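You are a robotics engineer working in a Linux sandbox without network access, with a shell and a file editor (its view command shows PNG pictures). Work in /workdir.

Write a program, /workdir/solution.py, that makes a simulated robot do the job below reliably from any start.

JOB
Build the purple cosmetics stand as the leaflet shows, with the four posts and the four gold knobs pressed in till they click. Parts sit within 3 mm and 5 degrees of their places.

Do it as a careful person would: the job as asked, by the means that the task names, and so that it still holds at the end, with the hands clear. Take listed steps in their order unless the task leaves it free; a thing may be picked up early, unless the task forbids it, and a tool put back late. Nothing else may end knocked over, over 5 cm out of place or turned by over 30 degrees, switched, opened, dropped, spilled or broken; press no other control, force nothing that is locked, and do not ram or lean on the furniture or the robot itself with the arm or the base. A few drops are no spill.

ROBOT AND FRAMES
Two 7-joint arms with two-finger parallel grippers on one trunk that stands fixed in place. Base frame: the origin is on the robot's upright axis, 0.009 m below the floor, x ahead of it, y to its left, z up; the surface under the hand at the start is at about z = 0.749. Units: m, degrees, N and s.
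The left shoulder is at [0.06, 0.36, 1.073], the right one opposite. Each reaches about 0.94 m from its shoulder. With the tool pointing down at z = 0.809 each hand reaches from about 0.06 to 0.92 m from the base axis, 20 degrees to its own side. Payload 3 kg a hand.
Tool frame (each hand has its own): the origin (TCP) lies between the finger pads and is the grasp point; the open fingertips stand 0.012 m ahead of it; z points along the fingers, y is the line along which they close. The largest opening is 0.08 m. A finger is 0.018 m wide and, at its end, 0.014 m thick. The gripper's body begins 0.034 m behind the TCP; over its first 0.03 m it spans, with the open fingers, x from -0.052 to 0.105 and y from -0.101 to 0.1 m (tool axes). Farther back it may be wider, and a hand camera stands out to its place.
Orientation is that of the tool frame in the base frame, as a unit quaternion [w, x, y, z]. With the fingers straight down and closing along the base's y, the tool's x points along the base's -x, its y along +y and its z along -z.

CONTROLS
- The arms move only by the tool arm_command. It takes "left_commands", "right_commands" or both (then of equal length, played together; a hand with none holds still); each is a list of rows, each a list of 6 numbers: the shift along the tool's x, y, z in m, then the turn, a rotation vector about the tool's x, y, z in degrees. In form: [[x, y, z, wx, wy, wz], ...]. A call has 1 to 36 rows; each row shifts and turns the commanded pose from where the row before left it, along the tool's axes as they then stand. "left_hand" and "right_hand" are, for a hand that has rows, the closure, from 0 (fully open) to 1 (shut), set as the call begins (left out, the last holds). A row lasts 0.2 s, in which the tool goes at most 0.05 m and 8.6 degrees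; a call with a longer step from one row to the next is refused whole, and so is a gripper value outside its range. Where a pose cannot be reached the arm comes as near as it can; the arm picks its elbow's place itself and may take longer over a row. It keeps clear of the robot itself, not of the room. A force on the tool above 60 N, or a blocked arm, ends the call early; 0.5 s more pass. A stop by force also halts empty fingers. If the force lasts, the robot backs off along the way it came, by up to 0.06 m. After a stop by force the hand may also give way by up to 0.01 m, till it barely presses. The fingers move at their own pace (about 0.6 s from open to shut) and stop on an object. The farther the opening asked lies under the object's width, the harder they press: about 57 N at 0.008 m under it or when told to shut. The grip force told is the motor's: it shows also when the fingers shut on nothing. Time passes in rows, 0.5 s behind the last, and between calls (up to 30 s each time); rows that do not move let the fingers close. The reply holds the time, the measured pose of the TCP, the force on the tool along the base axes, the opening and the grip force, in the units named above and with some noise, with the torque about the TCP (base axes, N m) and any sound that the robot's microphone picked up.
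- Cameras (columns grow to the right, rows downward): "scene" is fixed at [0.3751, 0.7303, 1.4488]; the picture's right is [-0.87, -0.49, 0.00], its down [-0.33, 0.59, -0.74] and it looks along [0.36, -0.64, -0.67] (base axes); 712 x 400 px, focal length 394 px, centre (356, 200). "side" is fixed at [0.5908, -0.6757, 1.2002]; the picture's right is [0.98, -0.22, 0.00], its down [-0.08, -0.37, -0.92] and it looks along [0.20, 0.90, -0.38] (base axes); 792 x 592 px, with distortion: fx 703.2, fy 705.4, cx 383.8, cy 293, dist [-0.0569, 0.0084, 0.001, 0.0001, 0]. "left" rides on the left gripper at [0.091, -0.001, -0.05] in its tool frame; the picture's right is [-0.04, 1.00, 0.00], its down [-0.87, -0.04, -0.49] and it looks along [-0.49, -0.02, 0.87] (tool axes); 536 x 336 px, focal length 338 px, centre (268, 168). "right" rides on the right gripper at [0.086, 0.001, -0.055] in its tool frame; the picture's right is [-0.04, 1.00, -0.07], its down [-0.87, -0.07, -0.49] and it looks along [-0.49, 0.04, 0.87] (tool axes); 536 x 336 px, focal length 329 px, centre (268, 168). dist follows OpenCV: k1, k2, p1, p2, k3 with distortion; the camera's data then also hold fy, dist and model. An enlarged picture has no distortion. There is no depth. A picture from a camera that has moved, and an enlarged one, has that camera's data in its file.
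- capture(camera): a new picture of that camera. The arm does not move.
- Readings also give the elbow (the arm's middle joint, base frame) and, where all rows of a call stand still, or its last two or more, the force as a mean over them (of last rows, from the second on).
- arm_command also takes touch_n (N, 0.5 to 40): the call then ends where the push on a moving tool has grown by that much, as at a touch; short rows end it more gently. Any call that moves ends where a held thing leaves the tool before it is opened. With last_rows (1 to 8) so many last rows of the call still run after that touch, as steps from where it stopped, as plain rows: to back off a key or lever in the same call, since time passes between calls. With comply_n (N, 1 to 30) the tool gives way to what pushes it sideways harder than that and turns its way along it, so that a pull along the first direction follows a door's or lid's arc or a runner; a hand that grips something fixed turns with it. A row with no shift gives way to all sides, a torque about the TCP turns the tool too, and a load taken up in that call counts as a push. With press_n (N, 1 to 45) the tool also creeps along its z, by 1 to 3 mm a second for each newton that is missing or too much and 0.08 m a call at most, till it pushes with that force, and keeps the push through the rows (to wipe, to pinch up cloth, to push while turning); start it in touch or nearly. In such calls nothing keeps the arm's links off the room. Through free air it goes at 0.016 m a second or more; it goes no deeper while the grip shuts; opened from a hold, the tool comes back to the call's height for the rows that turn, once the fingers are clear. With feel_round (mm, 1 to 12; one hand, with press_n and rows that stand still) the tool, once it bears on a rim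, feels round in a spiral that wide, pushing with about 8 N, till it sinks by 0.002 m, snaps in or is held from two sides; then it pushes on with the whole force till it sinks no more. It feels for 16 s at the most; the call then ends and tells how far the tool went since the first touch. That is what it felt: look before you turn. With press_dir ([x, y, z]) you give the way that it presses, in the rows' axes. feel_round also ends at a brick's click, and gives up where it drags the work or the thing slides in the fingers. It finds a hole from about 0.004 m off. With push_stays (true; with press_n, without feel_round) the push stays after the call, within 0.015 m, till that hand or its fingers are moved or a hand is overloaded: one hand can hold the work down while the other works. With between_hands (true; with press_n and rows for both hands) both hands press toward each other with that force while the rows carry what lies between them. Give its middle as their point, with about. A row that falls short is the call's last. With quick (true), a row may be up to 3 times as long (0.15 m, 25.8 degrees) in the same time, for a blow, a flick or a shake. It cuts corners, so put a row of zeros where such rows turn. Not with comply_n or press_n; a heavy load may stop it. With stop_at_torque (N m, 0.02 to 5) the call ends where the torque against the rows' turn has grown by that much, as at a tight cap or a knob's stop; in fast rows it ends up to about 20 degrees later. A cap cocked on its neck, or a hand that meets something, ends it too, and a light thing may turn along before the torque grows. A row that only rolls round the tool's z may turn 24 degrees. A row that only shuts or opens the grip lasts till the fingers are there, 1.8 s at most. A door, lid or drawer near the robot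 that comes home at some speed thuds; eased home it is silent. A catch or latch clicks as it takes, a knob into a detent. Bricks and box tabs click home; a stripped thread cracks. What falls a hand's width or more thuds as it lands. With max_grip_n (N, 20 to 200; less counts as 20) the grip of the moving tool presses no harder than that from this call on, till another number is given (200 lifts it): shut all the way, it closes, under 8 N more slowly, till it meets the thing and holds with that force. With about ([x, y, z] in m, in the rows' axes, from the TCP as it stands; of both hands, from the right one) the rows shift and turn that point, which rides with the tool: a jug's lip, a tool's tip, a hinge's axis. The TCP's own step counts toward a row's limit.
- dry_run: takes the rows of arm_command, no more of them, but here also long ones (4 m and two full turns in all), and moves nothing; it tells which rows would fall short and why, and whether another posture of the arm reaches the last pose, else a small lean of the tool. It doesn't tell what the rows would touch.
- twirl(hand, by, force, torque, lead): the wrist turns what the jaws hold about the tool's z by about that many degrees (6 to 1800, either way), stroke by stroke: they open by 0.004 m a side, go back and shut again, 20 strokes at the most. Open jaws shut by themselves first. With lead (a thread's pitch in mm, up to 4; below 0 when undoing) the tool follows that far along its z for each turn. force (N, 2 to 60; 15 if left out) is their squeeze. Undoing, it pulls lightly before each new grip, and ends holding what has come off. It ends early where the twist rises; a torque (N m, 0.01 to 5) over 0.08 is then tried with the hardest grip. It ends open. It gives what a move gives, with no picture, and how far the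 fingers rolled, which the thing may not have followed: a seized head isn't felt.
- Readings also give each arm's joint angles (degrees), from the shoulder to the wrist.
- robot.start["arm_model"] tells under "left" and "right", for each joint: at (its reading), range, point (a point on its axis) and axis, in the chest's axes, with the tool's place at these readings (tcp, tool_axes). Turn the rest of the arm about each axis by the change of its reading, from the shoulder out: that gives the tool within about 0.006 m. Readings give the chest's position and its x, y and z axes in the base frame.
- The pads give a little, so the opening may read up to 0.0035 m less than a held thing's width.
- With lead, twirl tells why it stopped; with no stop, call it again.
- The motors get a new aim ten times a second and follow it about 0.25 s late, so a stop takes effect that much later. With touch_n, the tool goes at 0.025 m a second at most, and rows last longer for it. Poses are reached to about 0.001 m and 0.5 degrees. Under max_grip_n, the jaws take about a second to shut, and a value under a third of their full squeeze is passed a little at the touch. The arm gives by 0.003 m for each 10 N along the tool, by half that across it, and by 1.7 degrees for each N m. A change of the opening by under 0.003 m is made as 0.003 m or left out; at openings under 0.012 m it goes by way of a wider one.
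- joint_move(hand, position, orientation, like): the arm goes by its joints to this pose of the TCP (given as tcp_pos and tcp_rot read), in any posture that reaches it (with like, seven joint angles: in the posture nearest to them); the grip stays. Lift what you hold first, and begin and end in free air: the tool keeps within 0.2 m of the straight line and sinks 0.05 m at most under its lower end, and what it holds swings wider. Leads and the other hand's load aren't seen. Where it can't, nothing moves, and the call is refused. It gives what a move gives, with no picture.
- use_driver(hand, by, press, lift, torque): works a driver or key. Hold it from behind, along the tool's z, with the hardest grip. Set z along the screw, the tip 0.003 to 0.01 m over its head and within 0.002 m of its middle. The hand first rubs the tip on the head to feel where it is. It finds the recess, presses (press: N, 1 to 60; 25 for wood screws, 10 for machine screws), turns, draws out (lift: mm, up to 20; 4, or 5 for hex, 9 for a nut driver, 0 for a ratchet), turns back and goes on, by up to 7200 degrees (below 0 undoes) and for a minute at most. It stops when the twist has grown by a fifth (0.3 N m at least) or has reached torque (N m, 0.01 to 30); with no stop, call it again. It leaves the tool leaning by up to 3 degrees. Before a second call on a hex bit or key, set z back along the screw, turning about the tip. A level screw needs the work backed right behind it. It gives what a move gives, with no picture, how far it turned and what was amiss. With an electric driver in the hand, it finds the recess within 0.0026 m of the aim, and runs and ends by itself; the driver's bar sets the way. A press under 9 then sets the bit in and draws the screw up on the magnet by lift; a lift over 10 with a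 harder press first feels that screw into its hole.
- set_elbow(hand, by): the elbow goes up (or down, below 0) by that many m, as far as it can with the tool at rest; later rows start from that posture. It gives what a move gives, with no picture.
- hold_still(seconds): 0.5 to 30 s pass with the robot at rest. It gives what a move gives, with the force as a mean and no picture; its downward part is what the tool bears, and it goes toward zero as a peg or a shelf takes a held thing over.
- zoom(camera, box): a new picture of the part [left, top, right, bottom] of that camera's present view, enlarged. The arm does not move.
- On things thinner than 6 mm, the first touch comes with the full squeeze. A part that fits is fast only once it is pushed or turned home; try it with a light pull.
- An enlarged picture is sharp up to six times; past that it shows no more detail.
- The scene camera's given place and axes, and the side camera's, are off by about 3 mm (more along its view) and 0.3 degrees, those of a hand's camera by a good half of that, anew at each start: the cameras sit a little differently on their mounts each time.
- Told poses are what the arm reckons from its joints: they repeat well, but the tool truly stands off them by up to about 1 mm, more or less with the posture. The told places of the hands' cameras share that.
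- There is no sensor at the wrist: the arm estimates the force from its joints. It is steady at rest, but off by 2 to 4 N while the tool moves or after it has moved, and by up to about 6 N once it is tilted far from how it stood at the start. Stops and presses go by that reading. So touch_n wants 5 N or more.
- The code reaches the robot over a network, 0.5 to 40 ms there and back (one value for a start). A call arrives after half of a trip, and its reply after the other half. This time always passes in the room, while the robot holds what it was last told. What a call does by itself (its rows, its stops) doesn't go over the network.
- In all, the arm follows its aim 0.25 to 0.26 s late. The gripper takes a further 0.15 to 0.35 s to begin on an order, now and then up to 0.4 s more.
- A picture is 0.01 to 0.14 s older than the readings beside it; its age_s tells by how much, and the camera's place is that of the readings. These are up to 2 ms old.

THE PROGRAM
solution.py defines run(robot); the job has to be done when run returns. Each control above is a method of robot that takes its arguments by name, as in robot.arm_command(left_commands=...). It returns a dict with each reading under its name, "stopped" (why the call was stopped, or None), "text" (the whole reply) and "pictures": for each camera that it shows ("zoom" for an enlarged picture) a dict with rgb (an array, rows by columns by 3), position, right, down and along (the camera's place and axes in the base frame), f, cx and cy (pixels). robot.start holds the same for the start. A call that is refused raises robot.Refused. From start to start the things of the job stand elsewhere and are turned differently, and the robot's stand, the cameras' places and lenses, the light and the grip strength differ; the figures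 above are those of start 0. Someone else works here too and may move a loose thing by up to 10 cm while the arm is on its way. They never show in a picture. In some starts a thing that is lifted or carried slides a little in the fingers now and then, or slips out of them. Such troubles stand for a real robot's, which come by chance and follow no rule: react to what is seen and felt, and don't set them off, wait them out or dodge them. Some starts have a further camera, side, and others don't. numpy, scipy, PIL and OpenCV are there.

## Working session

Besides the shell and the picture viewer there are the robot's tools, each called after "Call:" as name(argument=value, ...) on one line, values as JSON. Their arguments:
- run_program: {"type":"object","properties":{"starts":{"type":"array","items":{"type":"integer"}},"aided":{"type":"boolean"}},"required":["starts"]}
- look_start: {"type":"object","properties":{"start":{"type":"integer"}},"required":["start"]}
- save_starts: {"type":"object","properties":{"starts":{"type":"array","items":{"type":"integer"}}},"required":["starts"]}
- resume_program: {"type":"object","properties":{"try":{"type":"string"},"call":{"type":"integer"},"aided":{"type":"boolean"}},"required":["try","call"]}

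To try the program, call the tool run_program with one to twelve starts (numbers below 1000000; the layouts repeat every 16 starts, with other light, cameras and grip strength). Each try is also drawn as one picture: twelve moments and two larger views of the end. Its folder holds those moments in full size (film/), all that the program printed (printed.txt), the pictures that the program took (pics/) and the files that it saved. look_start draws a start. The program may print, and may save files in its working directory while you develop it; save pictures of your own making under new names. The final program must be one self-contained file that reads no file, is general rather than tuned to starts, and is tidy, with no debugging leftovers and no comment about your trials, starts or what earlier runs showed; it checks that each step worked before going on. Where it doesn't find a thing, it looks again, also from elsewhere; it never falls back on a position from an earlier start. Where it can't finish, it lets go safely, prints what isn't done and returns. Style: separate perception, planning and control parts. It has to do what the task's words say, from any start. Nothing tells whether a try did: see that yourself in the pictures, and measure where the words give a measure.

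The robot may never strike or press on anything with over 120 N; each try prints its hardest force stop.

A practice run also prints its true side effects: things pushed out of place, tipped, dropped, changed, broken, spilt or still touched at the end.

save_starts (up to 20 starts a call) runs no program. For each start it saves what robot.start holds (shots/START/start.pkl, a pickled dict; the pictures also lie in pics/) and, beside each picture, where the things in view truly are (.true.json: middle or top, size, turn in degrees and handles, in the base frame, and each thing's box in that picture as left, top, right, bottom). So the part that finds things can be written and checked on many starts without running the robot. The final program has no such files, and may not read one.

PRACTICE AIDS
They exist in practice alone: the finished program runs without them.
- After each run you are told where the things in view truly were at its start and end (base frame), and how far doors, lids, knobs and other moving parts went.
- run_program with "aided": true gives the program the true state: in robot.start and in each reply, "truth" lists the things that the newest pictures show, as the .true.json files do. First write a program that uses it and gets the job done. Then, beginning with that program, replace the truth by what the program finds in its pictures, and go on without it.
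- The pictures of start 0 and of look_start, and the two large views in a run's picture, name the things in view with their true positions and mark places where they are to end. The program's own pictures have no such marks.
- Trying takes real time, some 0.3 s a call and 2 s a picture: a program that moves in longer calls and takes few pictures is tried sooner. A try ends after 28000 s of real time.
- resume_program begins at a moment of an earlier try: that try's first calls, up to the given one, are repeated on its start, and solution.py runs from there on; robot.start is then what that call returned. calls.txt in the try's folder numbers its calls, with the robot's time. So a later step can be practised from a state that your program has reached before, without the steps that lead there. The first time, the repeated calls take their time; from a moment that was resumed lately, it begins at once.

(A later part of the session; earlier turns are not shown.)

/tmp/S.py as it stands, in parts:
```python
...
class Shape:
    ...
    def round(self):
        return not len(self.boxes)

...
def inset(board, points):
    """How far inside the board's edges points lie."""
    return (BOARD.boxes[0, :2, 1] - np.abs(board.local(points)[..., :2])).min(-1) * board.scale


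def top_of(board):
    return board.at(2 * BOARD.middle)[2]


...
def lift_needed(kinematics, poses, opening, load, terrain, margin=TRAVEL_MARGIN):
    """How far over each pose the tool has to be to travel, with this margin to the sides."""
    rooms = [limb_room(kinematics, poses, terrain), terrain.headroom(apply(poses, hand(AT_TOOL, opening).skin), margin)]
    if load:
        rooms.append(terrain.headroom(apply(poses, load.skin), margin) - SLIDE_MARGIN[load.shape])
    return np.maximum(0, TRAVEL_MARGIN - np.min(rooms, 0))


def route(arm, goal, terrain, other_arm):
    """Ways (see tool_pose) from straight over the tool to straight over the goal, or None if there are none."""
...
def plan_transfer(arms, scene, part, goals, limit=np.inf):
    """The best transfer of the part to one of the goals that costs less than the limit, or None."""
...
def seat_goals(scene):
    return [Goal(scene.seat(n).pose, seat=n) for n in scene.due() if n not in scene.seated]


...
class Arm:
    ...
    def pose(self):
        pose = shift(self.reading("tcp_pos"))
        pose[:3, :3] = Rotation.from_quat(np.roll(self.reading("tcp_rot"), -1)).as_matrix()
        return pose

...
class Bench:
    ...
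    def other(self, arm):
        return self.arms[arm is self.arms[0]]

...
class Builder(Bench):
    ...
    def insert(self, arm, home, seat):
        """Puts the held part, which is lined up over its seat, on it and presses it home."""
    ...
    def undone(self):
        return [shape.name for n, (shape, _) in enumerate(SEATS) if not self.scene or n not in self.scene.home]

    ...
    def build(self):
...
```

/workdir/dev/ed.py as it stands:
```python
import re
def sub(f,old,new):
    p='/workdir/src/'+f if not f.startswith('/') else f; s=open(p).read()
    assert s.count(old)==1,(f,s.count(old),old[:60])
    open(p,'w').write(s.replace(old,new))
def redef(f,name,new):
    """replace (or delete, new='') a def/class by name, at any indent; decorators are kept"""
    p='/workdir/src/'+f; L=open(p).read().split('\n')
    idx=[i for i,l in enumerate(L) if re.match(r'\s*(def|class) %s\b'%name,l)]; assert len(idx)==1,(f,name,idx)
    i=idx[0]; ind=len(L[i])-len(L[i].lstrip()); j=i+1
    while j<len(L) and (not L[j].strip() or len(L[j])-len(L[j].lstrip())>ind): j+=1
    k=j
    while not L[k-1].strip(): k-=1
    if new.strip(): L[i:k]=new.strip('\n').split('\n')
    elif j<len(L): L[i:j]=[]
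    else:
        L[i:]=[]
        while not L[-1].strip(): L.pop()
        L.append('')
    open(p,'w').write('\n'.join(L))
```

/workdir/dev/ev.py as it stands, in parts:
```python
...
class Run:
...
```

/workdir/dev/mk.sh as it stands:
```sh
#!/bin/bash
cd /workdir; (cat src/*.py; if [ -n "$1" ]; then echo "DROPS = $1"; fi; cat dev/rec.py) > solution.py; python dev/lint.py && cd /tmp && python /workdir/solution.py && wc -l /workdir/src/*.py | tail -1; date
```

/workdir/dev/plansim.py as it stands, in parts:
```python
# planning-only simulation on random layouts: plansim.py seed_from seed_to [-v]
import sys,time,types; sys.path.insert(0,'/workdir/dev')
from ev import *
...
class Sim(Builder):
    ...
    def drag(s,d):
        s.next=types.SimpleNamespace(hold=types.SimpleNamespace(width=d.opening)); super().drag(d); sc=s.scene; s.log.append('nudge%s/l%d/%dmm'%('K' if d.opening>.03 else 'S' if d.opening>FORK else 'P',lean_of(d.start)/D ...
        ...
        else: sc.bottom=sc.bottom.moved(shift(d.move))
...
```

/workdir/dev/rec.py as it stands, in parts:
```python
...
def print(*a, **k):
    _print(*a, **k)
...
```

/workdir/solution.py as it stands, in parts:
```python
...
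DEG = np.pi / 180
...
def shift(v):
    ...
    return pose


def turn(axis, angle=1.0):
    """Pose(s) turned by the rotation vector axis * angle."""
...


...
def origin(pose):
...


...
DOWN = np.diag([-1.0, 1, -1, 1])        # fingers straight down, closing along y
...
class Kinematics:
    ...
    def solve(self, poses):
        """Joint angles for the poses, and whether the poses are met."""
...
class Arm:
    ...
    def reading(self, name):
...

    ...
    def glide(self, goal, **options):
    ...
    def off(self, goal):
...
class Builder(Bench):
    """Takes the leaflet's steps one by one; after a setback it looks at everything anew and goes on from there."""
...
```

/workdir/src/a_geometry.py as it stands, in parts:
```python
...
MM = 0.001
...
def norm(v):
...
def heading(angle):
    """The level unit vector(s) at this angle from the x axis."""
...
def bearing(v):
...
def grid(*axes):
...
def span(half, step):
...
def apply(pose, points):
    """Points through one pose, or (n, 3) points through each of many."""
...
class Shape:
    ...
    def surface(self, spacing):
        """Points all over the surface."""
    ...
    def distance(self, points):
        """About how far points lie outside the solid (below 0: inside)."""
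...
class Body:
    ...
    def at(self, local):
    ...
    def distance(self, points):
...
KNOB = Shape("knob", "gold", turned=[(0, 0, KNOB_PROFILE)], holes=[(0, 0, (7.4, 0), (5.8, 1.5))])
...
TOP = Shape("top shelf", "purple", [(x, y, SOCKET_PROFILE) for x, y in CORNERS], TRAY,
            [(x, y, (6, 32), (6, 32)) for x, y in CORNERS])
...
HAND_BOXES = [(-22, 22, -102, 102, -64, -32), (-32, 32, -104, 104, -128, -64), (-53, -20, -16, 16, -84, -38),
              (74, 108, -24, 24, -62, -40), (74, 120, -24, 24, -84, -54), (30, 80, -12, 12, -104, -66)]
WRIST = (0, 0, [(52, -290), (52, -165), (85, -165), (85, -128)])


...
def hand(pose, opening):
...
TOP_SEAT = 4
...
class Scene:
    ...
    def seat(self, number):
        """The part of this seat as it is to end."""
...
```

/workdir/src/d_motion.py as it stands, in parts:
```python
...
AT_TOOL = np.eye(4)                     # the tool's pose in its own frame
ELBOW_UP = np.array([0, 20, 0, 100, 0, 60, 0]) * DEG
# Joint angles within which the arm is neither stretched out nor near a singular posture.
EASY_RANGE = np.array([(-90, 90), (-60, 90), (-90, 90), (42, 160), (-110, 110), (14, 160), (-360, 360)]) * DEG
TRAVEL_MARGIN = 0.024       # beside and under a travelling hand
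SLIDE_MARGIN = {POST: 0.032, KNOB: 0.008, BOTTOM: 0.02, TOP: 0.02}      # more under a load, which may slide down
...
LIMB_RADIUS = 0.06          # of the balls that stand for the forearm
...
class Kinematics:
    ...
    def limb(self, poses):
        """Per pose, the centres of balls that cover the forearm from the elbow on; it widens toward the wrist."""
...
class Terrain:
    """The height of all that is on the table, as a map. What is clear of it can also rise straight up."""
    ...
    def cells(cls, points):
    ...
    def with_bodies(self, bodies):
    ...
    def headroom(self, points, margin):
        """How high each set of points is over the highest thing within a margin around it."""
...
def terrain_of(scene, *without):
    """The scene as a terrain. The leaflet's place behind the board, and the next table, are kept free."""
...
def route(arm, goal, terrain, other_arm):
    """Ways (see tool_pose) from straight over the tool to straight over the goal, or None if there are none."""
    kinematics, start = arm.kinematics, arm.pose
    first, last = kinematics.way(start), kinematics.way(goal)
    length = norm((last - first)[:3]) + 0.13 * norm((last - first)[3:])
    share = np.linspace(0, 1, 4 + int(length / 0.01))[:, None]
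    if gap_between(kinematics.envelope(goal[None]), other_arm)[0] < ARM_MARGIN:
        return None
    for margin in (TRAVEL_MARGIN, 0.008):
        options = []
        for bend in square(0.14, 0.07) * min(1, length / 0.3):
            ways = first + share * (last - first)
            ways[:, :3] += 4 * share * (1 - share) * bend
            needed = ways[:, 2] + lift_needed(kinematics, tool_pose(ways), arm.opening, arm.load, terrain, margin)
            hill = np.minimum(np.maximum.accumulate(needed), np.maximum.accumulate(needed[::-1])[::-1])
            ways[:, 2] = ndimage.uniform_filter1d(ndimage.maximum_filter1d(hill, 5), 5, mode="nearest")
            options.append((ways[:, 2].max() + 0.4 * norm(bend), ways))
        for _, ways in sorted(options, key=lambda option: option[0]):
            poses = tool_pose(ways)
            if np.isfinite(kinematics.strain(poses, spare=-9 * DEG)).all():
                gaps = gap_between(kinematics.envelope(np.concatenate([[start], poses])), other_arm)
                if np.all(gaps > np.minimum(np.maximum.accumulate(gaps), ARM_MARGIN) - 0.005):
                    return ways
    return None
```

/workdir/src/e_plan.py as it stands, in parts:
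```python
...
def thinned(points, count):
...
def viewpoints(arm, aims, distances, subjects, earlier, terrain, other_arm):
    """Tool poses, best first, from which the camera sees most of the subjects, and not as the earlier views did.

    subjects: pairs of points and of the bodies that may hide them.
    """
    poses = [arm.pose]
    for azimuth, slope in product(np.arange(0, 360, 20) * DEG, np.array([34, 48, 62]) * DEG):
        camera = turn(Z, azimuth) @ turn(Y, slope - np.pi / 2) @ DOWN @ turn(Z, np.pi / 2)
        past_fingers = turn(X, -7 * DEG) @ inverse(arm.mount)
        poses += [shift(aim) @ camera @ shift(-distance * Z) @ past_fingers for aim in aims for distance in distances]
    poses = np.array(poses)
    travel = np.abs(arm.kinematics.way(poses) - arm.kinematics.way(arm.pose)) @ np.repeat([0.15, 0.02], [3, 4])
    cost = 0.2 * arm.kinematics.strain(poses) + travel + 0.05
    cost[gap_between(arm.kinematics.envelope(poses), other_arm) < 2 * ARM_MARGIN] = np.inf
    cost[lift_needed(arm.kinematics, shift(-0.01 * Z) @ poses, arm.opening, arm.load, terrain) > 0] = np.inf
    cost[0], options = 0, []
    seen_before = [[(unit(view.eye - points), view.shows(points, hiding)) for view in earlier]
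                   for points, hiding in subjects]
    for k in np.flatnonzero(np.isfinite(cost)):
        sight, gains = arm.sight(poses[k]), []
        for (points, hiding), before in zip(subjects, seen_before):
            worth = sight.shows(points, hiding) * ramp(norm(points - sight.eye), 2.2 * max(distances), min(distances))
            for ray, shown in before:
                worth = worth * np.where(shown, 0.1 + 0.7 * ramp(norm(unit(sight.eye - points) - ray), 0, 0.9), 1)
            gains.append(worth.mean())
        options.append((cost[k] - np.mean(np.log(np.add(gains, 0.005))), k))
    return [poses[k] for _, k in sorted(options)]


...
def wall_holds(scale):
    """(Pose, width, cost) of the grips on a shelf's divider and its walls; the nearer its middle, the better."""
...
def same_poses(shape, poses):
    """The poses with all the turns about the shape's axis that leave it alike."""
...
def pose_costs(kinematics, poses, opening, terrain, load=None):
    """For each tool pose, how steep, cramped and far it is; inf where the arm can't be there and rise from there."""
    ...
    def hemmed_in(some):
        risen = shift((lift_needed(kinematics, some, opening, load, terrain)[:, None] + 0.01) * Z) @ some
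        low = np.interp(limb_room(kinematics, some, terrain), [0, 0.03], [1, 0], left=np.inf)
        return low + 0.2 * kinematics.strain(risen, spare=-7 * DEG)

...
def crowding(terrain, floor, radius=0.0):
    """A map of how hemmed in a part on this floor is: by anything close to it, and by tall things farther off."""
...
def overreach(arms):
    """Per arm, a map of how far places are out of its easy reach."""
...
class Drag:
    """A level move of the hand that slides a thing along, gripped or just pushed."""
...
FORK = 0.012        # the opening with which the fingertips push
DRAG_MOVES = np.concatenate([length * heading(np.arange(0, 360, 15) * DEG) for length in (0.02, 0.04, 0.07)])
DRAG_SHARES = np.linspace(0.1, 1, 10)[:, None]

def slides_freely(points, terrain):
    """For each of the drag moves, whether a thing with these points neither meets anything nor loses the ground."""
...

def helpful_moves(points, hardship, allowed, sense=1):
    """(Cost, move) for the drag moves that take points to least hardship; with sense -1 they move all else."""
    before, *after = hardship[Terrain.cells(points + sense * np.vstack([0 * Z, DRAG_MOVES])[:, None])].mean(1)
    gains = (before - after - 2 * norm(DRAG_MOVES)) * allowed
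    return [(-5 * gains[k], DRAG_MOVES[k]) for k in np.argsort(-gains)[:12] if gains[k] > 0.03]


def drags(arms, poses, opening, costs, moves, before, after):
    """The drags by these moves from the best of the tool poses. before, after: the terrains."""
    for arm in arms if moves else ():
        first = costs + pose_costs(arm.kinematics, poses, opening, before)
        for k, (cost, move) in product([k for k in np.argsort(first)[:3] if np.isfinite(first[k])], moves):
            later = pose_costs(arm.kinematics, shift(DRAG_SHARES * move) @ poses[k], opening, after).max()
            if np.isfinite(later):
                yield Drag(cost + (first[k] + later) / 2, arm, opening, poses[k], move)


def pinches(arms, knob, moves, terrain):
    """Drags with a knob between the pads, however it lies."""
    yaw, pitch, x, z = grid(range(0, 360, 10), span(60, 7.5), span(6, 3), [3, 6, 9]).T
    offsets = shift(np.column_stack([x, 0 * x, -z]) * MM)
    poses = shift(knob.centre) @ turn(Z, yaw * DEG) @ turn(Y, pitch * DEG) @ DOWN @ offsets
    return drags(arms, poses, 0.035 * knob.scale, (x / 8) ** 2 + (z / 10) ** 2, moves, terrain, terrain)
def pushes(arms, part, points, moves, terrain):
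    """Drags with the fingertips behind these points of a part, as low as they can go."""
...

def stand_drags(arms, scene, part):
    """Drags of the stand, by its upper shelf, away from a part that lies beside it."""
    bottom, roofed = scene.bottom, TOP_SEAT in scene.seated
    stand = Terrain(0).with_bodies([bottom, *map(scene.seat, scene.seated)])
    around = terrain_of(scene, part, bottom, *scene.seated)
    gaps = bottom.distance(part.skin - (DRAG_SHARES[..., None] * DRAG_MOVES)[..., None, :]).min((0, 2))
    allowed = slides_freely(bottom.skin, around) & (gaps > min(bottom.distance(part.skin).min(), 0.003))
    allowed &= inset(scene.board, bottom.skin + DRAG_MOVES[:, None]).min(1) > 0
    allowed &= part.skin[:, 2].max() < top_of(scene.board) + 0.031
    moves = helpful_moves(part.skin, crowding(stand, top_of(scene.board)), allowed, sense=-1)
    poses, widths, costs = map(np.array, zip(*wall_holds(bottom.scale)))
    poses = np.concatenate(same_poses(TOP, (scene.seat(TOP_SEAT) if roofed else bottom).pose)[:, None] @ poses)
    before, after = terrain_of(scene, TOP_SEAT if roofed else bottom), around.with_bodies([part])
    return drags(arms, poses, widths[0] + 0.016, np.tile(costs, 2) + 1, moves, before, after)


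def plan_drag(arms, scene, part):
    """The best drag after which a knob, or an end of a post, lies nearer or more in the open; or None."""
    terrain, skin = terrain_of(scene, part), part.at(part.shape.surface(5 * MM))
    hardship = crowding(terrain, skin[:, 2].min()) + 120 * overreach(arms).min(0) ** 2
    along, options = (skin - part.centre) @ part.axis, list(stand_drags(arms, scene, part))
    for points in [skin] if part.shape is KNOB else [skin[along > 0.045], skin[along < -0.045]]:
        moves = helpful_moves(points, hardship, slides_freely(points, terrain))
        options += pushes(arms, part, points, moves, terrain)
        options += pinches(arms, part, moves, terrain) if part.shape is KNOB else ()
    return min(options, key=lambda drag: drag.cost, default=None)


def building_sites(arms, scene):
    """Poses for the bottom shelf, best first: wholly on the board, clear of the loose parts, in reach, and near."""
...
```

```bash
cd /workdir; python - <<'E'
import json,glob,numpy as np
for s in range(145,322,16):
    P=[]
    for f in glob.glob(f'/workdir/shots/{s}/pics/*.true.json'):
        d=json.load(open(f)); d=d if isinstance(d,list) else d.get('things',d)
        for t in d:
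            if t['name']=='post knob' and t['centre'][0]>.7 and t['centre'] not in P: P.append(t['centre'])
    print(s,P,[round(float(np.hypot(p[0]-.06,p[1]+.36)),3) for p in P])
E
cat /tmp/dk0.txt | cut -c1-200
```

```text
145 [[0.91, -0.266, 0.762], [0.786, -0.312, 0.761]] [0.855, 0.728]
161 [[0.915, -0.256, 0.761], [0.769, -0.317, 0.761]] [0.861, 0.71]
177 [[0.909, -0.258, 0.761], [0.782, -0.261, 0.761]] [0.855, 0.729]
193 [[0.941, -0.264, 0.761], [0.795, -0.315, 0.761]] [0.886, 0.736]
209 [[0.919, -0.259, 0.761], [0.786, -0.28, 0.762]] [0.865, 0.73]
225 [[0.914, -0.257, 0.761], [0.787, -0.321, 0.761]] [0.86, 0.728]
241 [[0.909, -0.258, 0.761], [0.796, -0.313, 0.761]] [0.855, 0.737]
257 [[0.925, -0.299, 0.761], [0.81, -0.308, 0.761]] [0.867, 0.752]
273 [[0.91, -0.265, 0.762], [0.794, -0.313, 0.761]] [0.855, 0.736]
289 [[0.937, -0.26, 0.761], [0.783, -0.283, 0.762]] [0.883, 0.727]
305 [[0.91, -0.266, 0.762], [0.813, -0.312, 0.761]] [0.855, 0.755]
321 [[0.908, -0.268, 0.761], [0.785, -0.312, 0.761]] [0.853, 0.727]
0 k ok 8s t90 gap7 board[3, -134] r0.56 nudgeS/l0/70mm Lk:2.2/l45
1 k ok 45s t90 gap68 board[-141, 28] r0.68 Lk*:6.1/l23 Lk:1.6/l30
2 k ok 66s t90 gap73 board[-92, -177] r0.64 nudgeK/l0/70mm Lk*:6.3/l15 Lk:1.8/l30
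3 k ok 16s t90 gap17 board[-95, 67] r0.84 nudgeS/l0/70mm nudgeS/l0/40mm nudgeK/l53/70mm Rk:1.9/l45
4 k ok 31s t90 gap156 board[290, -167] r0.54 Rk*:6.2/l23 Rk:1.7/l30
5 k ok 4s t90 gap267 board[352, -247] r0.43 Rk:4.7/l30
6 k ok 42s t90 gap1 board[108, 33] r0.71 nudgeS/l0/70mm Rk*:6.1/l15 Rk:1.9/l45
7 k ok 49s t150 gap43 board[178, -176] r0.59 nudgeK/l45/70mm Rk*:6.5/l46 Rk:1.8/l30
8 k ok 1s t0 gap63 board[107, -228] r0.57 Lk:0.4/l15
9 k ok 35s t90 gap0 board[72, 132] r0.83 nudgeS/l0/70mm nudgeS/l0/70mm Rk*:6.5/l15 Rk:1.7/l45
10 k ok 34s t90 gap219 board[287, 58] r0.73 nudgeK/l0/40mm Rk*:7.0/l0 Rk:2.4/l45
11 k ok 6s t90 gap19 board[-72, -4] r0.77 nudgeK/l23/70mm Lk:2.8/l45
12 k ok 116s t151 gap88 board[168, 54] r0.78 nudgeP/l38/43mm Rk*:15.1/l1 Rk*:5.5/l15 Rk:1.7/l30
13 k FAIL 3s t0 gap155 board[6, 132] r0.89 <no hand can take a knob as it lies>
14 k ok 50s t180 gap5 board[-104, -42] r0.75 nudgeS/l8/70mm Lk*:6.7/l30 Lk:1.6/l30
```

```bash
cd /workdir; (cat src/*.py; cat <<'E'

def run(robot):
    np.set_printoptions(precision=1,suppress=True,linewidth=200)
    b=Builder(robot); L,R=b.arms; k=R.kinematics; f=open('o.txt','w')
    def go(x,z,pitch,yaw,y=-0.33):
        g=shift([x,y,z])@turn(Z,yaw*DEG)@turn(Y,pitch*DEG)@DOWN
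        t=b.link.readings['t']; s=R.glide(g,pace=0.01); j,m=k.solve(g[None])
        print(x,z,pitch,yaw,'off %.1f'%(R.off(g)*1000),(origin(R.pose-g)*1000),R.reading('joint angles'),np.degrees(j[0]),m,s,'%.1fs'%(b.link.readings['t']-t),R.reading('wrist_force'),file=f)
    go(0.7,1.0,20,90); go(0.85,0.9,30,180)
    for x in (0.9,0.92,0.93,0.94,0.945,0.95,0.953,0.956,0.96): go(x,0.79,37.5,180)
    for x in (0.94,0.92,0.9,0.88,0.85,0.8,0.75,0.85,0.93): go(x,0.79,37.5,180)
    for z in (0.85,0.9,0.95,1.0,0.9,0.8): go(0.93,z,37.5,180)
    go(0.93,0.8,37.5,172)
    for x in (0.9,0.85,0.8,0.85,0.93): go(x,0.8,37.5,172)
    for z in (0.85,0.9,0.95,1.0,0.9,0.8): go(0.93,z,37.5,172)
    go(0.8,1.0,0,180)
E
) > solution.py
```

```text
(no output)
```

Call:
run_program(starts=[0], aided=true)

```text
start 0: the program ran to its end; ended at 80 s after 41 calls; force stops 0; side effects: none; picture: runs/033_start0/film.png
truly, at the start (base frame, m): bottom shelf middle [0.747, 0.086, 0.778], turned 98.0 degrees; top shelf middle [0.662, 0.363, 0.776], turned 146.0 degrees; stand post middle [0.767, -0.038, 0.833], turned 163.0 degrees; stand post middle [0.843, -0.051, 0.833], turned 30.0 degrees; stand post middle [0.784, -0.104, 0.833], turned -14.0 degrees; stand post middle [0.856, -0.09, 0.833], turned 120.0 degrees; post knob middle [0.775, -0.161, 0.774], turned 152.0 degrees; post knob middle [0.898, -0.189, 0.76], turned -170.0 degrees; post knob middle [0.604, 0.098, 0.774], turned -69.0 degrees; post knob middle [0.663, -0.014, 0.774], turned 154.0 degrees; stand board middle [0.748, 0.092, 0.761], turned -83.0 degrees
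truly, at the end (base frame, m): bottom shelf middle [0.747, 0.086, 0.778], turned 98.0 degrees; top shelf middle [0.662, 0.363, 0.776], turned 146.0 degrees; stand post middle [0.767, -0.038, 0.833], turned 163.0 degrees; stand post middle [0.843, -0.051, 0.833], turned 30.0 degrees; stand post middle [0.784, -0.104, 0.833], turned -14.0 degrees; stand post middle [0.856, -0.09, 0.833], turned 120.0 degrees; post knob middle [0.775, -0.161, 0.774], turned 152.0 degrees; post knob middle [0.898, -0.189, 0.76], turned -170.0 degrees; post knob middle [0.604, 0.098, 0.774], turned -69.0 degrees; post knob middle [0.663, -0.014, 0.774], turned 154.0 degrees; hair oil box middle [0.934, -0.478, 0.793], turned 13.0 degrees; perfume box middle [0.865, -0.542, 0.766], turned -100.0 degrees; serum box middle [1.061, -0.521, 0.765], turned -63.0 degrees; stand board middle [0.748, 0.092, 0.761], turned -83.0 degrees; night cream box middle [0.961, -0.654, 0.769], turned -104.0 degrees
```

```bash
cd /workdir; dev/mk.sh; cat runs/032_start0/o.txt
```

```text
  2287 total
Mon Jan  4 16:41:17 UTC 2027cat: runs/032_start0/o.txt: No such file or directory
```

```bash
cd /workdir; cat runs/033_start0/o.txt
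```

```text
0.7 1.0 20 90 off 1.9 [-0.1 -1.1  0.1] [  2.1  21.6   6.1 100.2 -24.6  63.7 -70.3] [  7.6  21.5   0.  100.3 -22.4  62.8 -71.2] [ True] None 4.8s [ 2.1 -1.1  0.3]
0.85 0.9 30 180 off 2.4 [0.6 0.5 1.4] [ -15.5   46.3   19.9   88.3  -37.2   19.9 -153. ] [   2.1   43.8    0.    90.4   -4.    15.9 -174.4] [ True] None 5.4s [1.3 0.6 1. ]
0.9 0.79 37.5 180 off 2.2 [ 0.5  0.7 -1.3] [  -8.7   68.2   12.    67.3  -41.2    9.4 -149.1] [   1.4   66.2    0.    70.6   -8.8    5.8 -170.1] [ True] None 3.3s [1.6 0.6 0.2]
0.92 0.79 37.5 180 off 1.8 [-0.5 -0.9  0.9] [  -9.1   72.6   15.4   59.   -39.3   14.4 -154. ] [   1.7   70.9    0.    61.4   -6.    10.3 -172.7] [ True] None 1.2s [1.1 0.7 1.4]
0.93 0.79 37.5 180 off 1.2 [0.3 0.3 0.4] [  -9.    76.    17.4   53.1  -38.1   17.1 -157.5] [   1.8   73.8    0.    55.8   -5.    13.  -173.7] [ True] None 1.1s [ 1.5 -0.1  0.9]
0.94 0.79 37.5 180 off 0.9 [ 0.  -0.1 -0.6] [  -8.1   79.8   18.6   46.4  -36.7   19.7 -159.8] [   1.9   77.4    0.    48.9   -4.2   16.3 -174.5] [ True] None 1.0s [2.1 0.2 2.1]
0.945 0.79 37.5 180 off 1.2 [0.2 0.8 0.3] [  -7.5   82.1   19.6   42.1  -35.8   21.6 -161.7] [   1.9   79.7    0.    44.4   -3.8   18.4 -174.9] [ True] None 0.9s [ 0.1  0.7 -0.6]
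0.95 0.79 37.5 180 off 1.0 [-0.5 -0.4 -0.5] [  -6.6   85.2   20.6   36.4  -34.5   23.9 -164.2] [   2.    83.     0.    38.2   -3.4   21.3 -175.3] [ True] None 1.0s [ 0.7 -0.2 -0.4]
0.953 0.79 37.5 180 off 1.5 [-0.3  0.   0.2] [  -5.1   89.1   21.6   28.9  -32.6   26.8 -168. ] [   2.    86.4    0.    31.8   -3.    24.3 -175.7] [ True] None 0.9s [2.1 0.  0.1]
0.956 0.79 37.5 180 off 3.6 [-3.3 -0.5  0.2] [  -1.9   91.5   14.7   23.3  -21.6   28.9 -171.8] [   2.    90.6    0.    24.1   -2.7   27.7 -176. ] [False] None 1.2s [1.6 1.4 0.5]
0.96 0.79 37.5 180 off 6.9 [-6.6 -0.6  0.5] [  -2.1   89.9   13.5   26.1  -20.8   27.6 -171.4] [   2.    87.6    0.    29.6   -2.8   25.4 -175.9] [False] None 0.7s [1.2 1.3 0. ]
0.94 0.79 37.5 180 off 0.9 [-0.4 -0.3  0.4] [  -3.6   77.9    9.5   48.2  -21.8   17.5 -166.1] [   1.9   77.4    0.    48.9   -4.2   16.3 -174.5] [ True] None 1.2s [1.3 1.7 1.1]
0.92 0.79 37.5 180 off 0.6 [0.1 0.1 0.4] [  -3.8   71.4    7.3   60.5  -23.6   11.7 -162.3] [   1.7   70.9    0.    61.4   -6.    10.3 -172.7] [ True] None 1.1s [ 1.7  0.4 -1.6]
0.9 0.79 37.5 180 off 0.9 [ 0.2  0.2 -0.6] [  -3.4   66.7    5.2   69.4  -24.8    7.2 -159.4] [   1.4   66.2    0.    70.6   -8.8    5.8 -170.1] [ True] None 1.4s [-0.3  1.4  2.5]
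0.88 0.79 37.5 180 off 0.9 [0.3 0.  0.2] [  -2.5   62.8    2.9   77.   -25.8    2.7 -156.6] [   0.8   62.5    0.    78.   -14.     2.2 -165.4] [ True] None 1.3s [ 1.6  1.5 -0.2]
0.85 0.79 37.5 180 off 1.9 [ 0.3 -0.7  0.7] [  -1.2   57.8    0.3   86.5  -27.1   -1.9 -153.8] [  -1.4   58.1    0.    85.8  -32.9   -1.6 -148.3] [ True] None 1.6s [2.6 1.1 2. ]
0.8 0.79 37.5 180 off 1.0 [-0.4  0.3  0.1] [   5.1   51.6   -7.9  100.2  -27.7  -10.5 -148.9] [   5.5   51.5    0.   101.1   18.6  -10.5 -194. ] [ True] None 1.9s [0.5 1.8 0.5]
0.75 0.79 37.5 180 off 1.4 [ 0.   0.6 -0.1] [  12.5   47.2  -15.5  111.9  -26.   -17.3 -146.6] [   4.5   46.2    0.   113.4    9.5  -17.2 -185.5] [ True] None 1.8s [-0.2  0.3  0.8]
0.85 0.79 37.5 180 off 0.6 [-0.4 -0.1 -0.1] [   0.    57.9   -1.1   86.9  -25.6   -2.6 -154.3] [  -1.4   58.1    0.    85.8  -32.9   -1.6 -148.3] [ True] None 2.9s [0.  0.7 1.8]
0.93 0.79 37.5 180 off 0.4 [0.2 0.  0.1] [  -4.2   74.5    9.    54.8  -23.9   14.2 -163.6] [   1.8   73.8    0.    55.8   -5.    13.  -173.7] [ True] None 2.7s [ 1.7 -0.1  0.1]
0.93 0.85 37.5 180 off 1.0 [-0.5  0.3  0.5] [  -5.4   65.7   10.2   62.2  -24.6   16.  -163. ] [   1.9   65.     0.    63.    -4.6   14.6 -174.1] [ True] None 1.9s [2.2 1.  0.8]
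0.93 0.9 37.5 180 off 1.5 [ 0.7 -0.7 -0.3] [  -6.3   60.2   11.5   64.9  -24.5   19.  -163. ] [   1.9   59.1    0.    66.1   -4.    17.4 -174.6] [ True] None 1.8s [1.  1.2 0.4]
0.93 0.95 37.5 180 off 0.8 [-0.5 -0.2  0.1] [  -7.7   55.2   13.8   66.7  -24.    22.6 -164.4] [   2.    54.1    0.    67.4   -3.5   21.1 -175.2] [ True] None 2.0s [0.9 0.  0.6]
0.93 1.0 37.5 180 off 1.3 [ 0.7 -0.4 -0.2] [  -8.6   51.6   15.7   65.9  -23.2   27.2 -165.8] [   2.1   50.1    0.    66.9   -3.    25.5 -175.7] [ True] None 1.7s [0.5 0.7 1.7]
0.93 0.9 37.5 180 off 1.1 [-0.5  0.1  0. ] [  -6.1   59.8   11.3   65.4  -23.2   18.9 -163.9] [   1.9   59.1    0.    66.1   -4.    17.4 -174.6] [ True] None 2.8s [0.3 0.8 1.5]
0.93 0.8 37.5 180 off 0.6 [-0.1  0.   0.4] [  -4.4   72.8    9.1   56.4  -24.7   14.6 -162.7] [   1.8   72.1    0.    57.3   -5.    13.1 -173.7] [ True] None 2.9s [ 2.2 -0.4  0.9]
0.93 0.8 37.5 172 off 0.9 [-0.4  0.3  0.1] [   0.2   72.3    1.7   56.   -24.1   15.7 -150.8] [   1.3   72.4    0.    55.9  -21.5   15.7 -151.8] [ True] None 1.4s [2.1 1.5 1.1]
0.9 0.8 37.5 172 off 1.2 [-0.4  0.1 -0.2] [   2.1   64.8   -2.3   70.1  -26.4    9.3 -145.2] [   0.3   65.     0.    69.5  -31.4    9.8 -142.4] [ True] None 1.3s [2.2 1.5 0.9]
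0.85 0.8 37.5 172 off 1.1 [ 0.8 -0.2  0.3] [   6.1   56.6   -8.4   86.7  -29.4    0.2 -139. ] [  -1.9   56.7    0.    83.3  -54.2    4.6 -121.1] [ True] None 1.8s [1.9 1.  0.2]
0.8 0.8 37.5 172 off 0.5 [-0.2 -0.1 -0.1] [  13.1   50.9  -16.6  100.3  -30.8   -7.8 -133.6] [ -3.6  50.4   0.   91.7 -80.4   2.8 -96.1] [ True] None 1.9s [0.3 0.8 1.5]
0.85 0.8 37.5 172 off 1.1 [-0.3 -0.5  0.4] [   7.2   56.5   -9.4   87.5  -26.    -0.7 -141.3] [  -1.9   56.7    0.    83.3  -54.2    4.6 -121.1] [ True] None 2.0s [-0.3  2.1 -0.4]
0.93 0.8 37.5 172 off 1.3 [ 0.5  0.1 -1.1] [   0.5   72.7    1.2   55.4  -23.4   15.9 -150.9] [   1.3   72.4    0.    55.9  -21.5   15.7 -151.8] [ True] None 2.5s [ 1.2  1.1 -0.4]
0.93 0.85 37.5 172 off 0.9 [-0.3  0.4  0.4] [  -0.1   65.1    2.2   61.6  -24.1   17.3 -151. ] [   1.5   65.2    0.    61.6  -20.1   17.1 -153.1] [ True] None 2.0s [1.6 0.2 0.4]
0.93 0.9 37.5 172 off 1.1 [-0.2 -0.5 -0.7] [  -1.    59.4    3.9   64.7  -24.1   20.1 -152. ] [   1.8   59.3    0.    64.9  -18.    19.6 -155.2] [ True] None 1.7s [2.  0.8 0. ]
0.93 0.95 37.5 172 off 1.8 [1.1 0.  1. ] [  -1.9   54.8    5.7   65.5  -23.6   24.1 -153.5] [   2.    54.4    0.    66.3  -15.8   23.  -157.4] [ True] None 1.9s [0.5 0.  0. ]
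0.93 1.0 37.5 172 off 1.7 [-0.1  1.  -0.3] [  -2.5   50.9    7.4   65.2  -22.9   28.9 -155.1] [   2.3   50.4    0.    65.9  -13.8   27.3 -159.5] [ True] None 1.8s [-0.9  1.2 -0.3]
0.93 0.9 37.5 172 off 1.2 [ 0.2 -0.3 -0.8] [  -0.3   59.5    2.9   64.7  -22.4   20.  -153. ] [   1.8   59.3    0.    64.9  -18.    19.6 -155.2] [ True] None 2.7s [2.  0.  1.1]
0.93 0.8 37.5 172 off 1.6 [-0.1 -0.7  0.7] [   0.8   72.2    0.7   56.   -23.8   15.7 -150.4] [   1.3   72.4    0.    55.9  -21.5   15.7 -151.8] [ True] None 2.8s [ 1.4 -0.3  1.2]
0.8 1.0 0 180 off 1.2 [ 0.4 -0.9 -0.1] [ -10.1   40.7   18.3   71.   -12.6   70.2 -171.9] [   2.4   39.4    0.    71.2   -0.    69.4 -177.6] [ True] None 5.5s [ 1.5 -0.7 -0.9]
```

```bash
cd /workdir && cat /tmp/dk0.txt | cut -c1-200 | grep FAIL; grep -c ' ok ' /tmp/dk0.txt; pkill -f dropsim; cat > /tmp/e.py <<'E'
import sys; sys.path.insert(0,'/workdir/dev')
from ed import *
sub('a_geometry.py','''              (74, 108, -24, 24, -62, -40), (74, 120, -24, 24, -84, -54), (30, 80, -12, 12, -104, -66)]
WRIST = (0, 0, [(52, -290), (52, -165), (85, -165), (85, -128)])
''','''              (74, 108, -24, 24, -62, -40), (74, 120, -24, 24, -84, -54), (30, 80, -12, 12, -104, -66),
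              (-43, 43, -45, 0, -155, -103), (-37, 37, -94, -45, -150, -103)]
WRIST = (0, 0, [(52, -290), (52, -165), (46, -165), (46, -103)])
''')
sub('d_motion.py','''# Joint angles within which the arm is neither stretched out nor near a singular posture.
EASY_RANGE = np.array([(-90, 90), (-60, 90), (-90, 90), (42, 160), (-110, 110), (14, 160), (-360, 360)]) * DEG
''','''# Joint angles within which the arm keeps its elbow up, and those where it is also far from any singular posture.
WORKING_RANGE = np.array([(-99, 99), (-69, 99), (-99, 99), (29, 169), (-119, 119), (-8, 169), (-360, 360)]) * DEG
EASY_RANGE = np.array([(-60, 60), (-30, 60), (-60, 60), (72, 130), (-80, 80), (44, 130), (-360, 360)]) * DEG
''')
redef('d_motion.py','strain','''
    def strain(self, poses, spare=4 * DEG):
        """How awkward each pose is: 0 where it is easy, inf where a joint would have less than this angle to spare."""
        def room(ranges, from_limits):
            low, high = np.clip(ranges, self.limits[:, :1] + from_limits, self.limits[:, 1:] - from_limits).T
            return np.minimum(joints - low, high - joints).min(1)

        joints, met = self.solve(poses)
        beyond = np.maximum(0, -room(EASY_RANGE, 42 * DEG) / (30 * DEG))
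        return np.where(met & (room(WORKING_RANGE, 5 * DEG) > spare), beyond ** 2 * np.maximum(1, beyond), np.inf)
''')
sub('d_motion.py','''            if np.isfinite(kinematics.strain(poses, spare=-9 * DEG)).all():
''','''            strain = kinematics.strain(poses, spare=0)
            if strain.max() < max(strain[0], strain[-1], 1.2) + 1:
''')
sub('e_plan.py','cost = 0.2 * arm.kinematics.strain(poses) + travel + 0.05','cost = 0.2 * arm.kinematics.strain(poses, spare=15 * DEG) + travel + 0.05')
sub('e_plan.py','kinematics.strain(risen, spare=-7 * DEG)','kinematics.strain(risen, spare=2 * DEG)')
sub('e_plan.py','''DRAG_MOVES = np.concatenate([length * heading(np.arange(0, 360, 15) * DEG) for length in (0.02, 0.04, 0.07)])
''','''DRAG_LENGTHS = (0.02, 0.04, 0.07, 0.11, 0.16, 0.21)
DRAG_MOVES = np.concatenate([length * heading(np.arange(0, 360, 15) * DEG) for length in DRAG_LENGTHS])
''')
redef('e_plan.py','helpful_moves','''
def helpful_moves(hardship, allowed):
    """(Cost, move) for the drag moves of each length that most lessen the hardship, a function of the move."""
    gains = [hardship(0 * Z) - hardship(move) - 2 * norm(move) if fine else 0 for move, fine in zip(DRAG_MOVES, allowed)]
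    ranks = np.reshape(gains, (len(DRAG_LENGTHS), -1)).argsort(1)[:, ::-1].argsort(1).ravel()
    return [(-5 * gain, move) for gain, move, rank in zip(gains, DRAG_MOVES, ranks) if gain > 0.03 and rank < 7]
''')
redef('e_plan.py','drags','''
def drags(arms, poses, opening, costs, moves, before, after):
    """The best drags by these moves from these tool poses. before, after: the terrains."""
    for arm in arms if moves else ():
        first = costs + pose_costs(arm.kinematics, poses, opening, before)
        options = [Drag(cost + first[k] / 2, arm, opening, poses[k], move)
                   for k in np.argsort(first)[:30] if np.isfinite(first[k]) for cost, move in moves]
        for shares, count in ((DRAG_SHARES[-1:], 12), (DRAG_SHARES, 1)):
            if options:
                later = np.concatenate([shift(shares * drag.move) @ drag.start for drag in options])
                worst = pose_costs(arm.kinematics, later, opening, after).reshape(len(options), -1).max(1)
                options = [replace(drag, cost=drag.cost + more / 4) for drag, more in zip(options, worst) if more < np.inf]
                options = sorted(options, key=lambda drag: drag.cost)[:count]
        yield from options
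''')
redef('e_plan.py','pinches','''
def pinches(part):
    """(Tool poses, opening, costs) with a knob, however it lies, or the thick of a lying post between the pads."""
    if part.shape is KNOB:
        yaw, pitch, x, z, along = grid(range(0, 360, 10), span(60, 7.5), span(6, 3), [3, 6, 9], [0]).T
    else:
        yaw, pitch, x, z, along = grid(bearing(part.axis) / DEG + np.array([0, 180]), span(60, 7.5), [0], [6, 9],
                                       np.linspace(-50, 25, 6)).T
    places = part.centre + np.outer(along * MM, part.axis)
    poses = shift(places) @ turn(Z, yaw * DEG) @ turn(Y, pitch * DEG) @ DOWN @ shift(np.column_stack([x, 0 * x, -z]) * MM)
    return poses, 0.035 * part.scale, (x / 8) ** 2 + (z / 10) ** 2
''')
redef('e_plan.py','stand_drags','''
def obstruction(arms, part, stand, around):
    """A function of the stand's move: how much it would then keep the arms from the part. Both are terrains."""
    poses, opening, costs = pinches(part)
    reaches = []
    for arm in arms:
        cost = costs + pose_costs(arm.kinematics, poses, opening, around)
        some = thinned(np.flatnonzero(cost < cost.min() + 2), 60)
        if len(some):
            hands = apply(poses[some], thinned(hand(AT_TOOL, opening).skin, 1500))
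            reaches.append((cost[some], hands, limb_underside(arm.kinematics, poses[some])))

    def hardship(move):
        ease = sum(np.exp(-cost) @ ((stand.headroom(hands - move, 0.014) > 0) & (stand.headroom(limbs - move, 0.014) > 0.02))
                   for cost, hands, limbs in reaches)
        return -0.15 * np.log(ease + 0.001)

    return hardship


def stand_drags(arms, scene, part):
    """Drags of the stand, by its upper shelf, out of the way to a part that lies on the board or the table."""
    bottom, roofed = scene.bottom, TOP_SEAT in scene.seated
    stand = Terrain(0).with_bodies([bottom, *map(scene.seat, scene.seated)])
    around = terrain_of(scene, part, bottom, *scene.seated)
    gaps = bottom.distance(part.skin - (DRAG_SHARES[..., None] * DRAG_MOVES)[..., None, :]).min((0, 2))
    allowed = slides_freely(bottom.skin, around) & (gaps > min(bottom.distance(part.skin).min(), 0.003))
    allowed &= inset(scene.board, bottom.skin + DRAG_MOVES[:, None]).min(1) > 0
    allowed &= part.skin[:, 2].max() < top_of(scene.board) + 0.031
    moves = helpful_moves(obstruction(arms, part, stand, around), allowed)
    poses, widths, costs = map(np.array, zip(*wall_holds(bottom.scale)))
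    poses = np.concatenate(same_poses(TOP, (scene.seat(TOP_SEAT) if roofed else bottom).pose)[:, None] @ poses)
    before, after = terrain_of(scene, TOP_SEAT if roofed else bottom), around.with_bodies([part])
    return drags(arms, poses, widths[0] + 0.016, np.tile(costs, 2) + 1, moves, before, after)
''')
redef('e_plan.py','plan_drag','''
def plan_drag(arms, scene, part):
    """The best drag after which a knob, or an end of a post, lies nearer or more in the open; or None."""
    terrain, skin = terrain_of(scene, part), part.at(part.shape.surface(5 * MM))
    hardship = crowding(terrain, skin[:, 2].min()) + 120 * overreach(arms).min(0) ** 2
    along, options = (skin - part.centre) @ part.axis, list(stand_drags(arms, scene, part))
    for points in [skin] if part.shape is KNOB else [skin[along > 0.045], skin[along < -0.045]]:
        allowed = slides_freely(points, terrain) & (norm(DRAG_MOVES) < 0.08)
        moves = helpful_moves(lambda move: hardship[Terrain.cells(points + move)].mean(), allowed)
        options += pushes(arms, part, points, moves, terrain)
        options += drags(arms, *pinches(part), moves, terrain, terrain) if part.shape is KNOB else ()
    return min(options, key=lambda drag: drag.cost, default=None)
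''')
redef('d_motion.py','limb_room','''
def limb_underside(kinematics, poses):
    """Per pose, points on the underside of the forearm."""
    around, down = grid(range(0, 360, 30), [0, 30, 55, 80]).T * DEG
    underside = LIMB_RADIUS * (heading(around) * np.cos(down)[:, None] - np.sin(down)[:, None] * Z)
    return (kinematics.limb(poses)[:, :, None] + underside).reshape(len(poses), -1, 3)


def limb_room(kinematics, poses, terrain):
    """How high the forearm is over the terrain for each pose."""
    return terrain.headroom(limb_underside(kinematics, poses), 14 * MM)
''')
E
python /tmp/e.py; dev/mk.sh; cat > /tmp/t5.py <<'E'
import sys,time,re; sys.path.insert(0,'/workdir/dev')
from plansim import *
for run,n in (('030_start113',99),('030_start128',131),('030_start128',139)):
    r=Run(run); arms,sc,part=r[n]; b=Sim(sc); b.site_ready=True; b.clicked=set(sc.seated); t=time.time()
    try: b.build()
    except KeyboardInterrupt: pass
    print(b.log,b.undone(),time.time()-t)
E
python /tmp/t5.py
```

```text
13 k FAIL 3s t0 gap155 board[6, 132] r0.89 <no hand can take a knob as it lies>
16
  2328 total
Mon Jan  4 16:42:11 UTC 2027
['nudgeK/l37/70mm', 'Rk*:7.5/l15', 'Rk:1.9/l60'] [] 39.762269496917725
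['<no hand can take a knob as it lies>'] ['knob'] 6.855511426925659
['Lk:4.6/l15', '<there is no clear way for the left arm>', 'Lk:5.1/l15', '<there is no clear way for the left arm>', 'Lk:7.2/l15', '<there is no clear way for the left arm>'] ['knob'] 9.691225528717041
```

```bash
cd /workdir && cat > /tmp/t8.py <<'E'
import sys,time,re; sys.path.insert(0,'/workdir/dev')
from plansim import *
r=Run('030_start128'); arms,sc,part=r[139]; b=Sim(sc); arms=b.arms
t=plan_transfer(arms,sc,part,seat_goals(sc)); a=t.arm; k=a.kinematics; T=terrain_of(sc)
for g in (t.grasp,t.grasp@shift(-.06*Z)):
    l=lift_needed(k,g[None],.039,None,T); print(np.degrees(k.solve(g[None])[0]).round(),l,np.degrees(k.solve((shift(l[0]*Z)@g)[None])[0]).round(),k.strain((shift(l[0]*Z)@g)[None],0),route(a,g,T,b.other(a).envelope) is not None)
arms,scene,part=r[131]
bottom=scene.bottom; stand = Terrain(0).with_bodies([bottom, *map(scene.seat, scene.seated)]); around = terrain_of(scene, part, bottom, *scene.seated)
gaps = bottom.distance(part.skin - (DRAG_SHARES[..., None] * DRAG_MOVES)[..., None, :]).min((0, 2))
print(slides_freely(bottom.skin, around).reshape(6,-1)*1); print((gaps > min(bottom.distance(part.skin).min(), 0.003)).reshape(6,-1)*1); print((inset(scene.board, bottom.skin + DRAG_MOVES[:, None]).min(1)*1000).reshape(6,-1).round())
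h=obstruction(arms,part,stand,around); print(h(0*Z)); print(np.array([h(m) for m in DRAG_MOVES]).reshape(6,-1).round(2))
E
python /tmp/t8.py
```

```text
[[  20.   76.    0.   37.   10.   79. -141.]] [0.131] [[  19.   64.    0.   40.   10.   87. -140.]] [1.2153] True
[[  19.   80.    0.   21.   10.   90. -140.]] [0.0611] [[  18.   76.    0.   20.   10.   95. -139.]] [inf] False
[[1 1 1 1 1 1 1 1 1 1 1 1 1 1 1 1 1 1 1 1 1 1 1 1]
 [1 1 1 1 1 1 1 1 1 1 1 1 1 1 1 1 1 1 1 1 1 1 1 1]
 [1 1 1 1 1 1 1 1 1 1 1 1 1 1 1 1 1 1 1 0 0 0 1 1]
 [1 1 1 1 1 1 1 1 1 1 1 1 1 1 1 1 1 1 1 0 0 0 0 1]
 [1 1 1 1 1 1 1 1 1 1 1 0 0 0 0 1 1 1 1 0 0 0 0 0]
 [0 0 0 1 1 1 1 1 1 1 0 0 0 0 0 0 1 1 1 0 0 0 0 0]]
[[1 1 1 1 1 1 1 1 1 1 1 1 1 1 1 1 1 1 1 1 1 1 1 1]
 [0 0 0 0 0 1 1 1 1 1 1 1 1 1 1 1 1 1 1 1 1 0 0 0]
 [0 0 0 0 0 0 1 1 1 1 1 1 1 1 1 1 1 1 1 1 0 0 0 0]
 [0 0 0 0 0 0 1 1 1 1 1 1 1 1 1 1 1 1 1 1 0 0 0 0]
 [0 0 0 0 0 0 1 1 1 1 1 1 1 1 1 1 1 1 1 0 0 0 0 0]
 [0 0 0 0 0 0 1 1 1 1 1 1 1 1 1 1 1 1 1 0 0 0 0 0]]
[[  25.   25.   24.   21.   17.   13.    8.    2.   -3.   -7.  -11.  -13.  -15.  -15.  -13.  -11.   -7.   -2.    3.    8.   13.   18.   21.   24.]
 [  45.   45.   42.   37.   29.   20.   10.   -1.  -11.  -20.  -27.  -32.  -35.  -34.  -32.  -26.  -19.  -10.    0.   11.   21.   30.   37.   42.]
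 [  75.   74.   70.   60.   47.   31.   13.   -5.  -22.  -38.  -51.  -60.  -64.  -64.  -59.  -50.  -37.  -21.   -3.   15.   33.   49.   61.   70.]
 [  70.   71.   78.   88.   68.   46.   18.  -11.  -38.  -63.  -83.  -97. -104. -104.  -96.  -81.  -61.  -36.   -8.   21.   49.   73.   91.   77.]
 [  21.   21.   32.   54.   28.    7.   -3.  -18.  -58.  -94. -123. -143. -154. -153. -142. -120.  -91.  -54.  -14.   10.   21.   42.   51.   31.]
 [ -29.  -28.  -14.   14.  -13.  -39.  -53.  -52.  -78. -125. -163. -190. -203. -203. -188. -160. -121.  -73.  -41.  -40.  -25.    3.   11.  -16.]]
1.0361632918473205
[[ 1.04  1.04  1.04  1.04  1.04  1.04  1.04  1.04  1.04  1.04  1.04  1.04  1.04  1.04  1.04  1.04  1.04  1.04  1.04  1.04  1.04  1.04  1.04  1.04]
 [ 1.04  1.04  1.04  1.04  1.04  1.04  1.04  1.04  1.04  1.04  1.04  1.04  0.25  0.25  0.01  0.01  1.04  1.04  1.04  1.04  1.04  1.04  1.04  1.04]
 [ 1.04  1.04  1.04  1.04  1.04  1.04  1.04  1.04  1.04  1.04  1.04  0.09 -0.04 -0.17 -0.18 -0.09 -0.04  1.04  1.04  1.04  1.04  1.04  1.04  1.04]
 [ 1.04  1.04  1.04  1.04  1.04  1.04  1.04  0.17  0.13 -0.05 -0.11 -0.21 -0.29 -0.4  -0.37 -0.28 -0.19 -0.16  1.04  1.04  1.04  1.04  1.04  1.04]
 [ 1.04  1.04  1.04  1.04  0.09  0.07 -0.17 -0.18 -0.27 -0.42 -0.42 -0.42 -0.42 -0.43 -0.43 -0.42 -0.31 -0.25 -0.2   1.04  1.04  1.04  1.04  1.04]
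 [-0.12 -0.23  1.04 -0.19 -0.17 -0.37 -0.42 -0.43 -0.49 -0.51 -0.47 -0.46 -0.47 -0.48 -0.47 -0.44 -0.42 -0.41 -0.38 -0.31 -0.25  1.04  1.04  0.13]]
```

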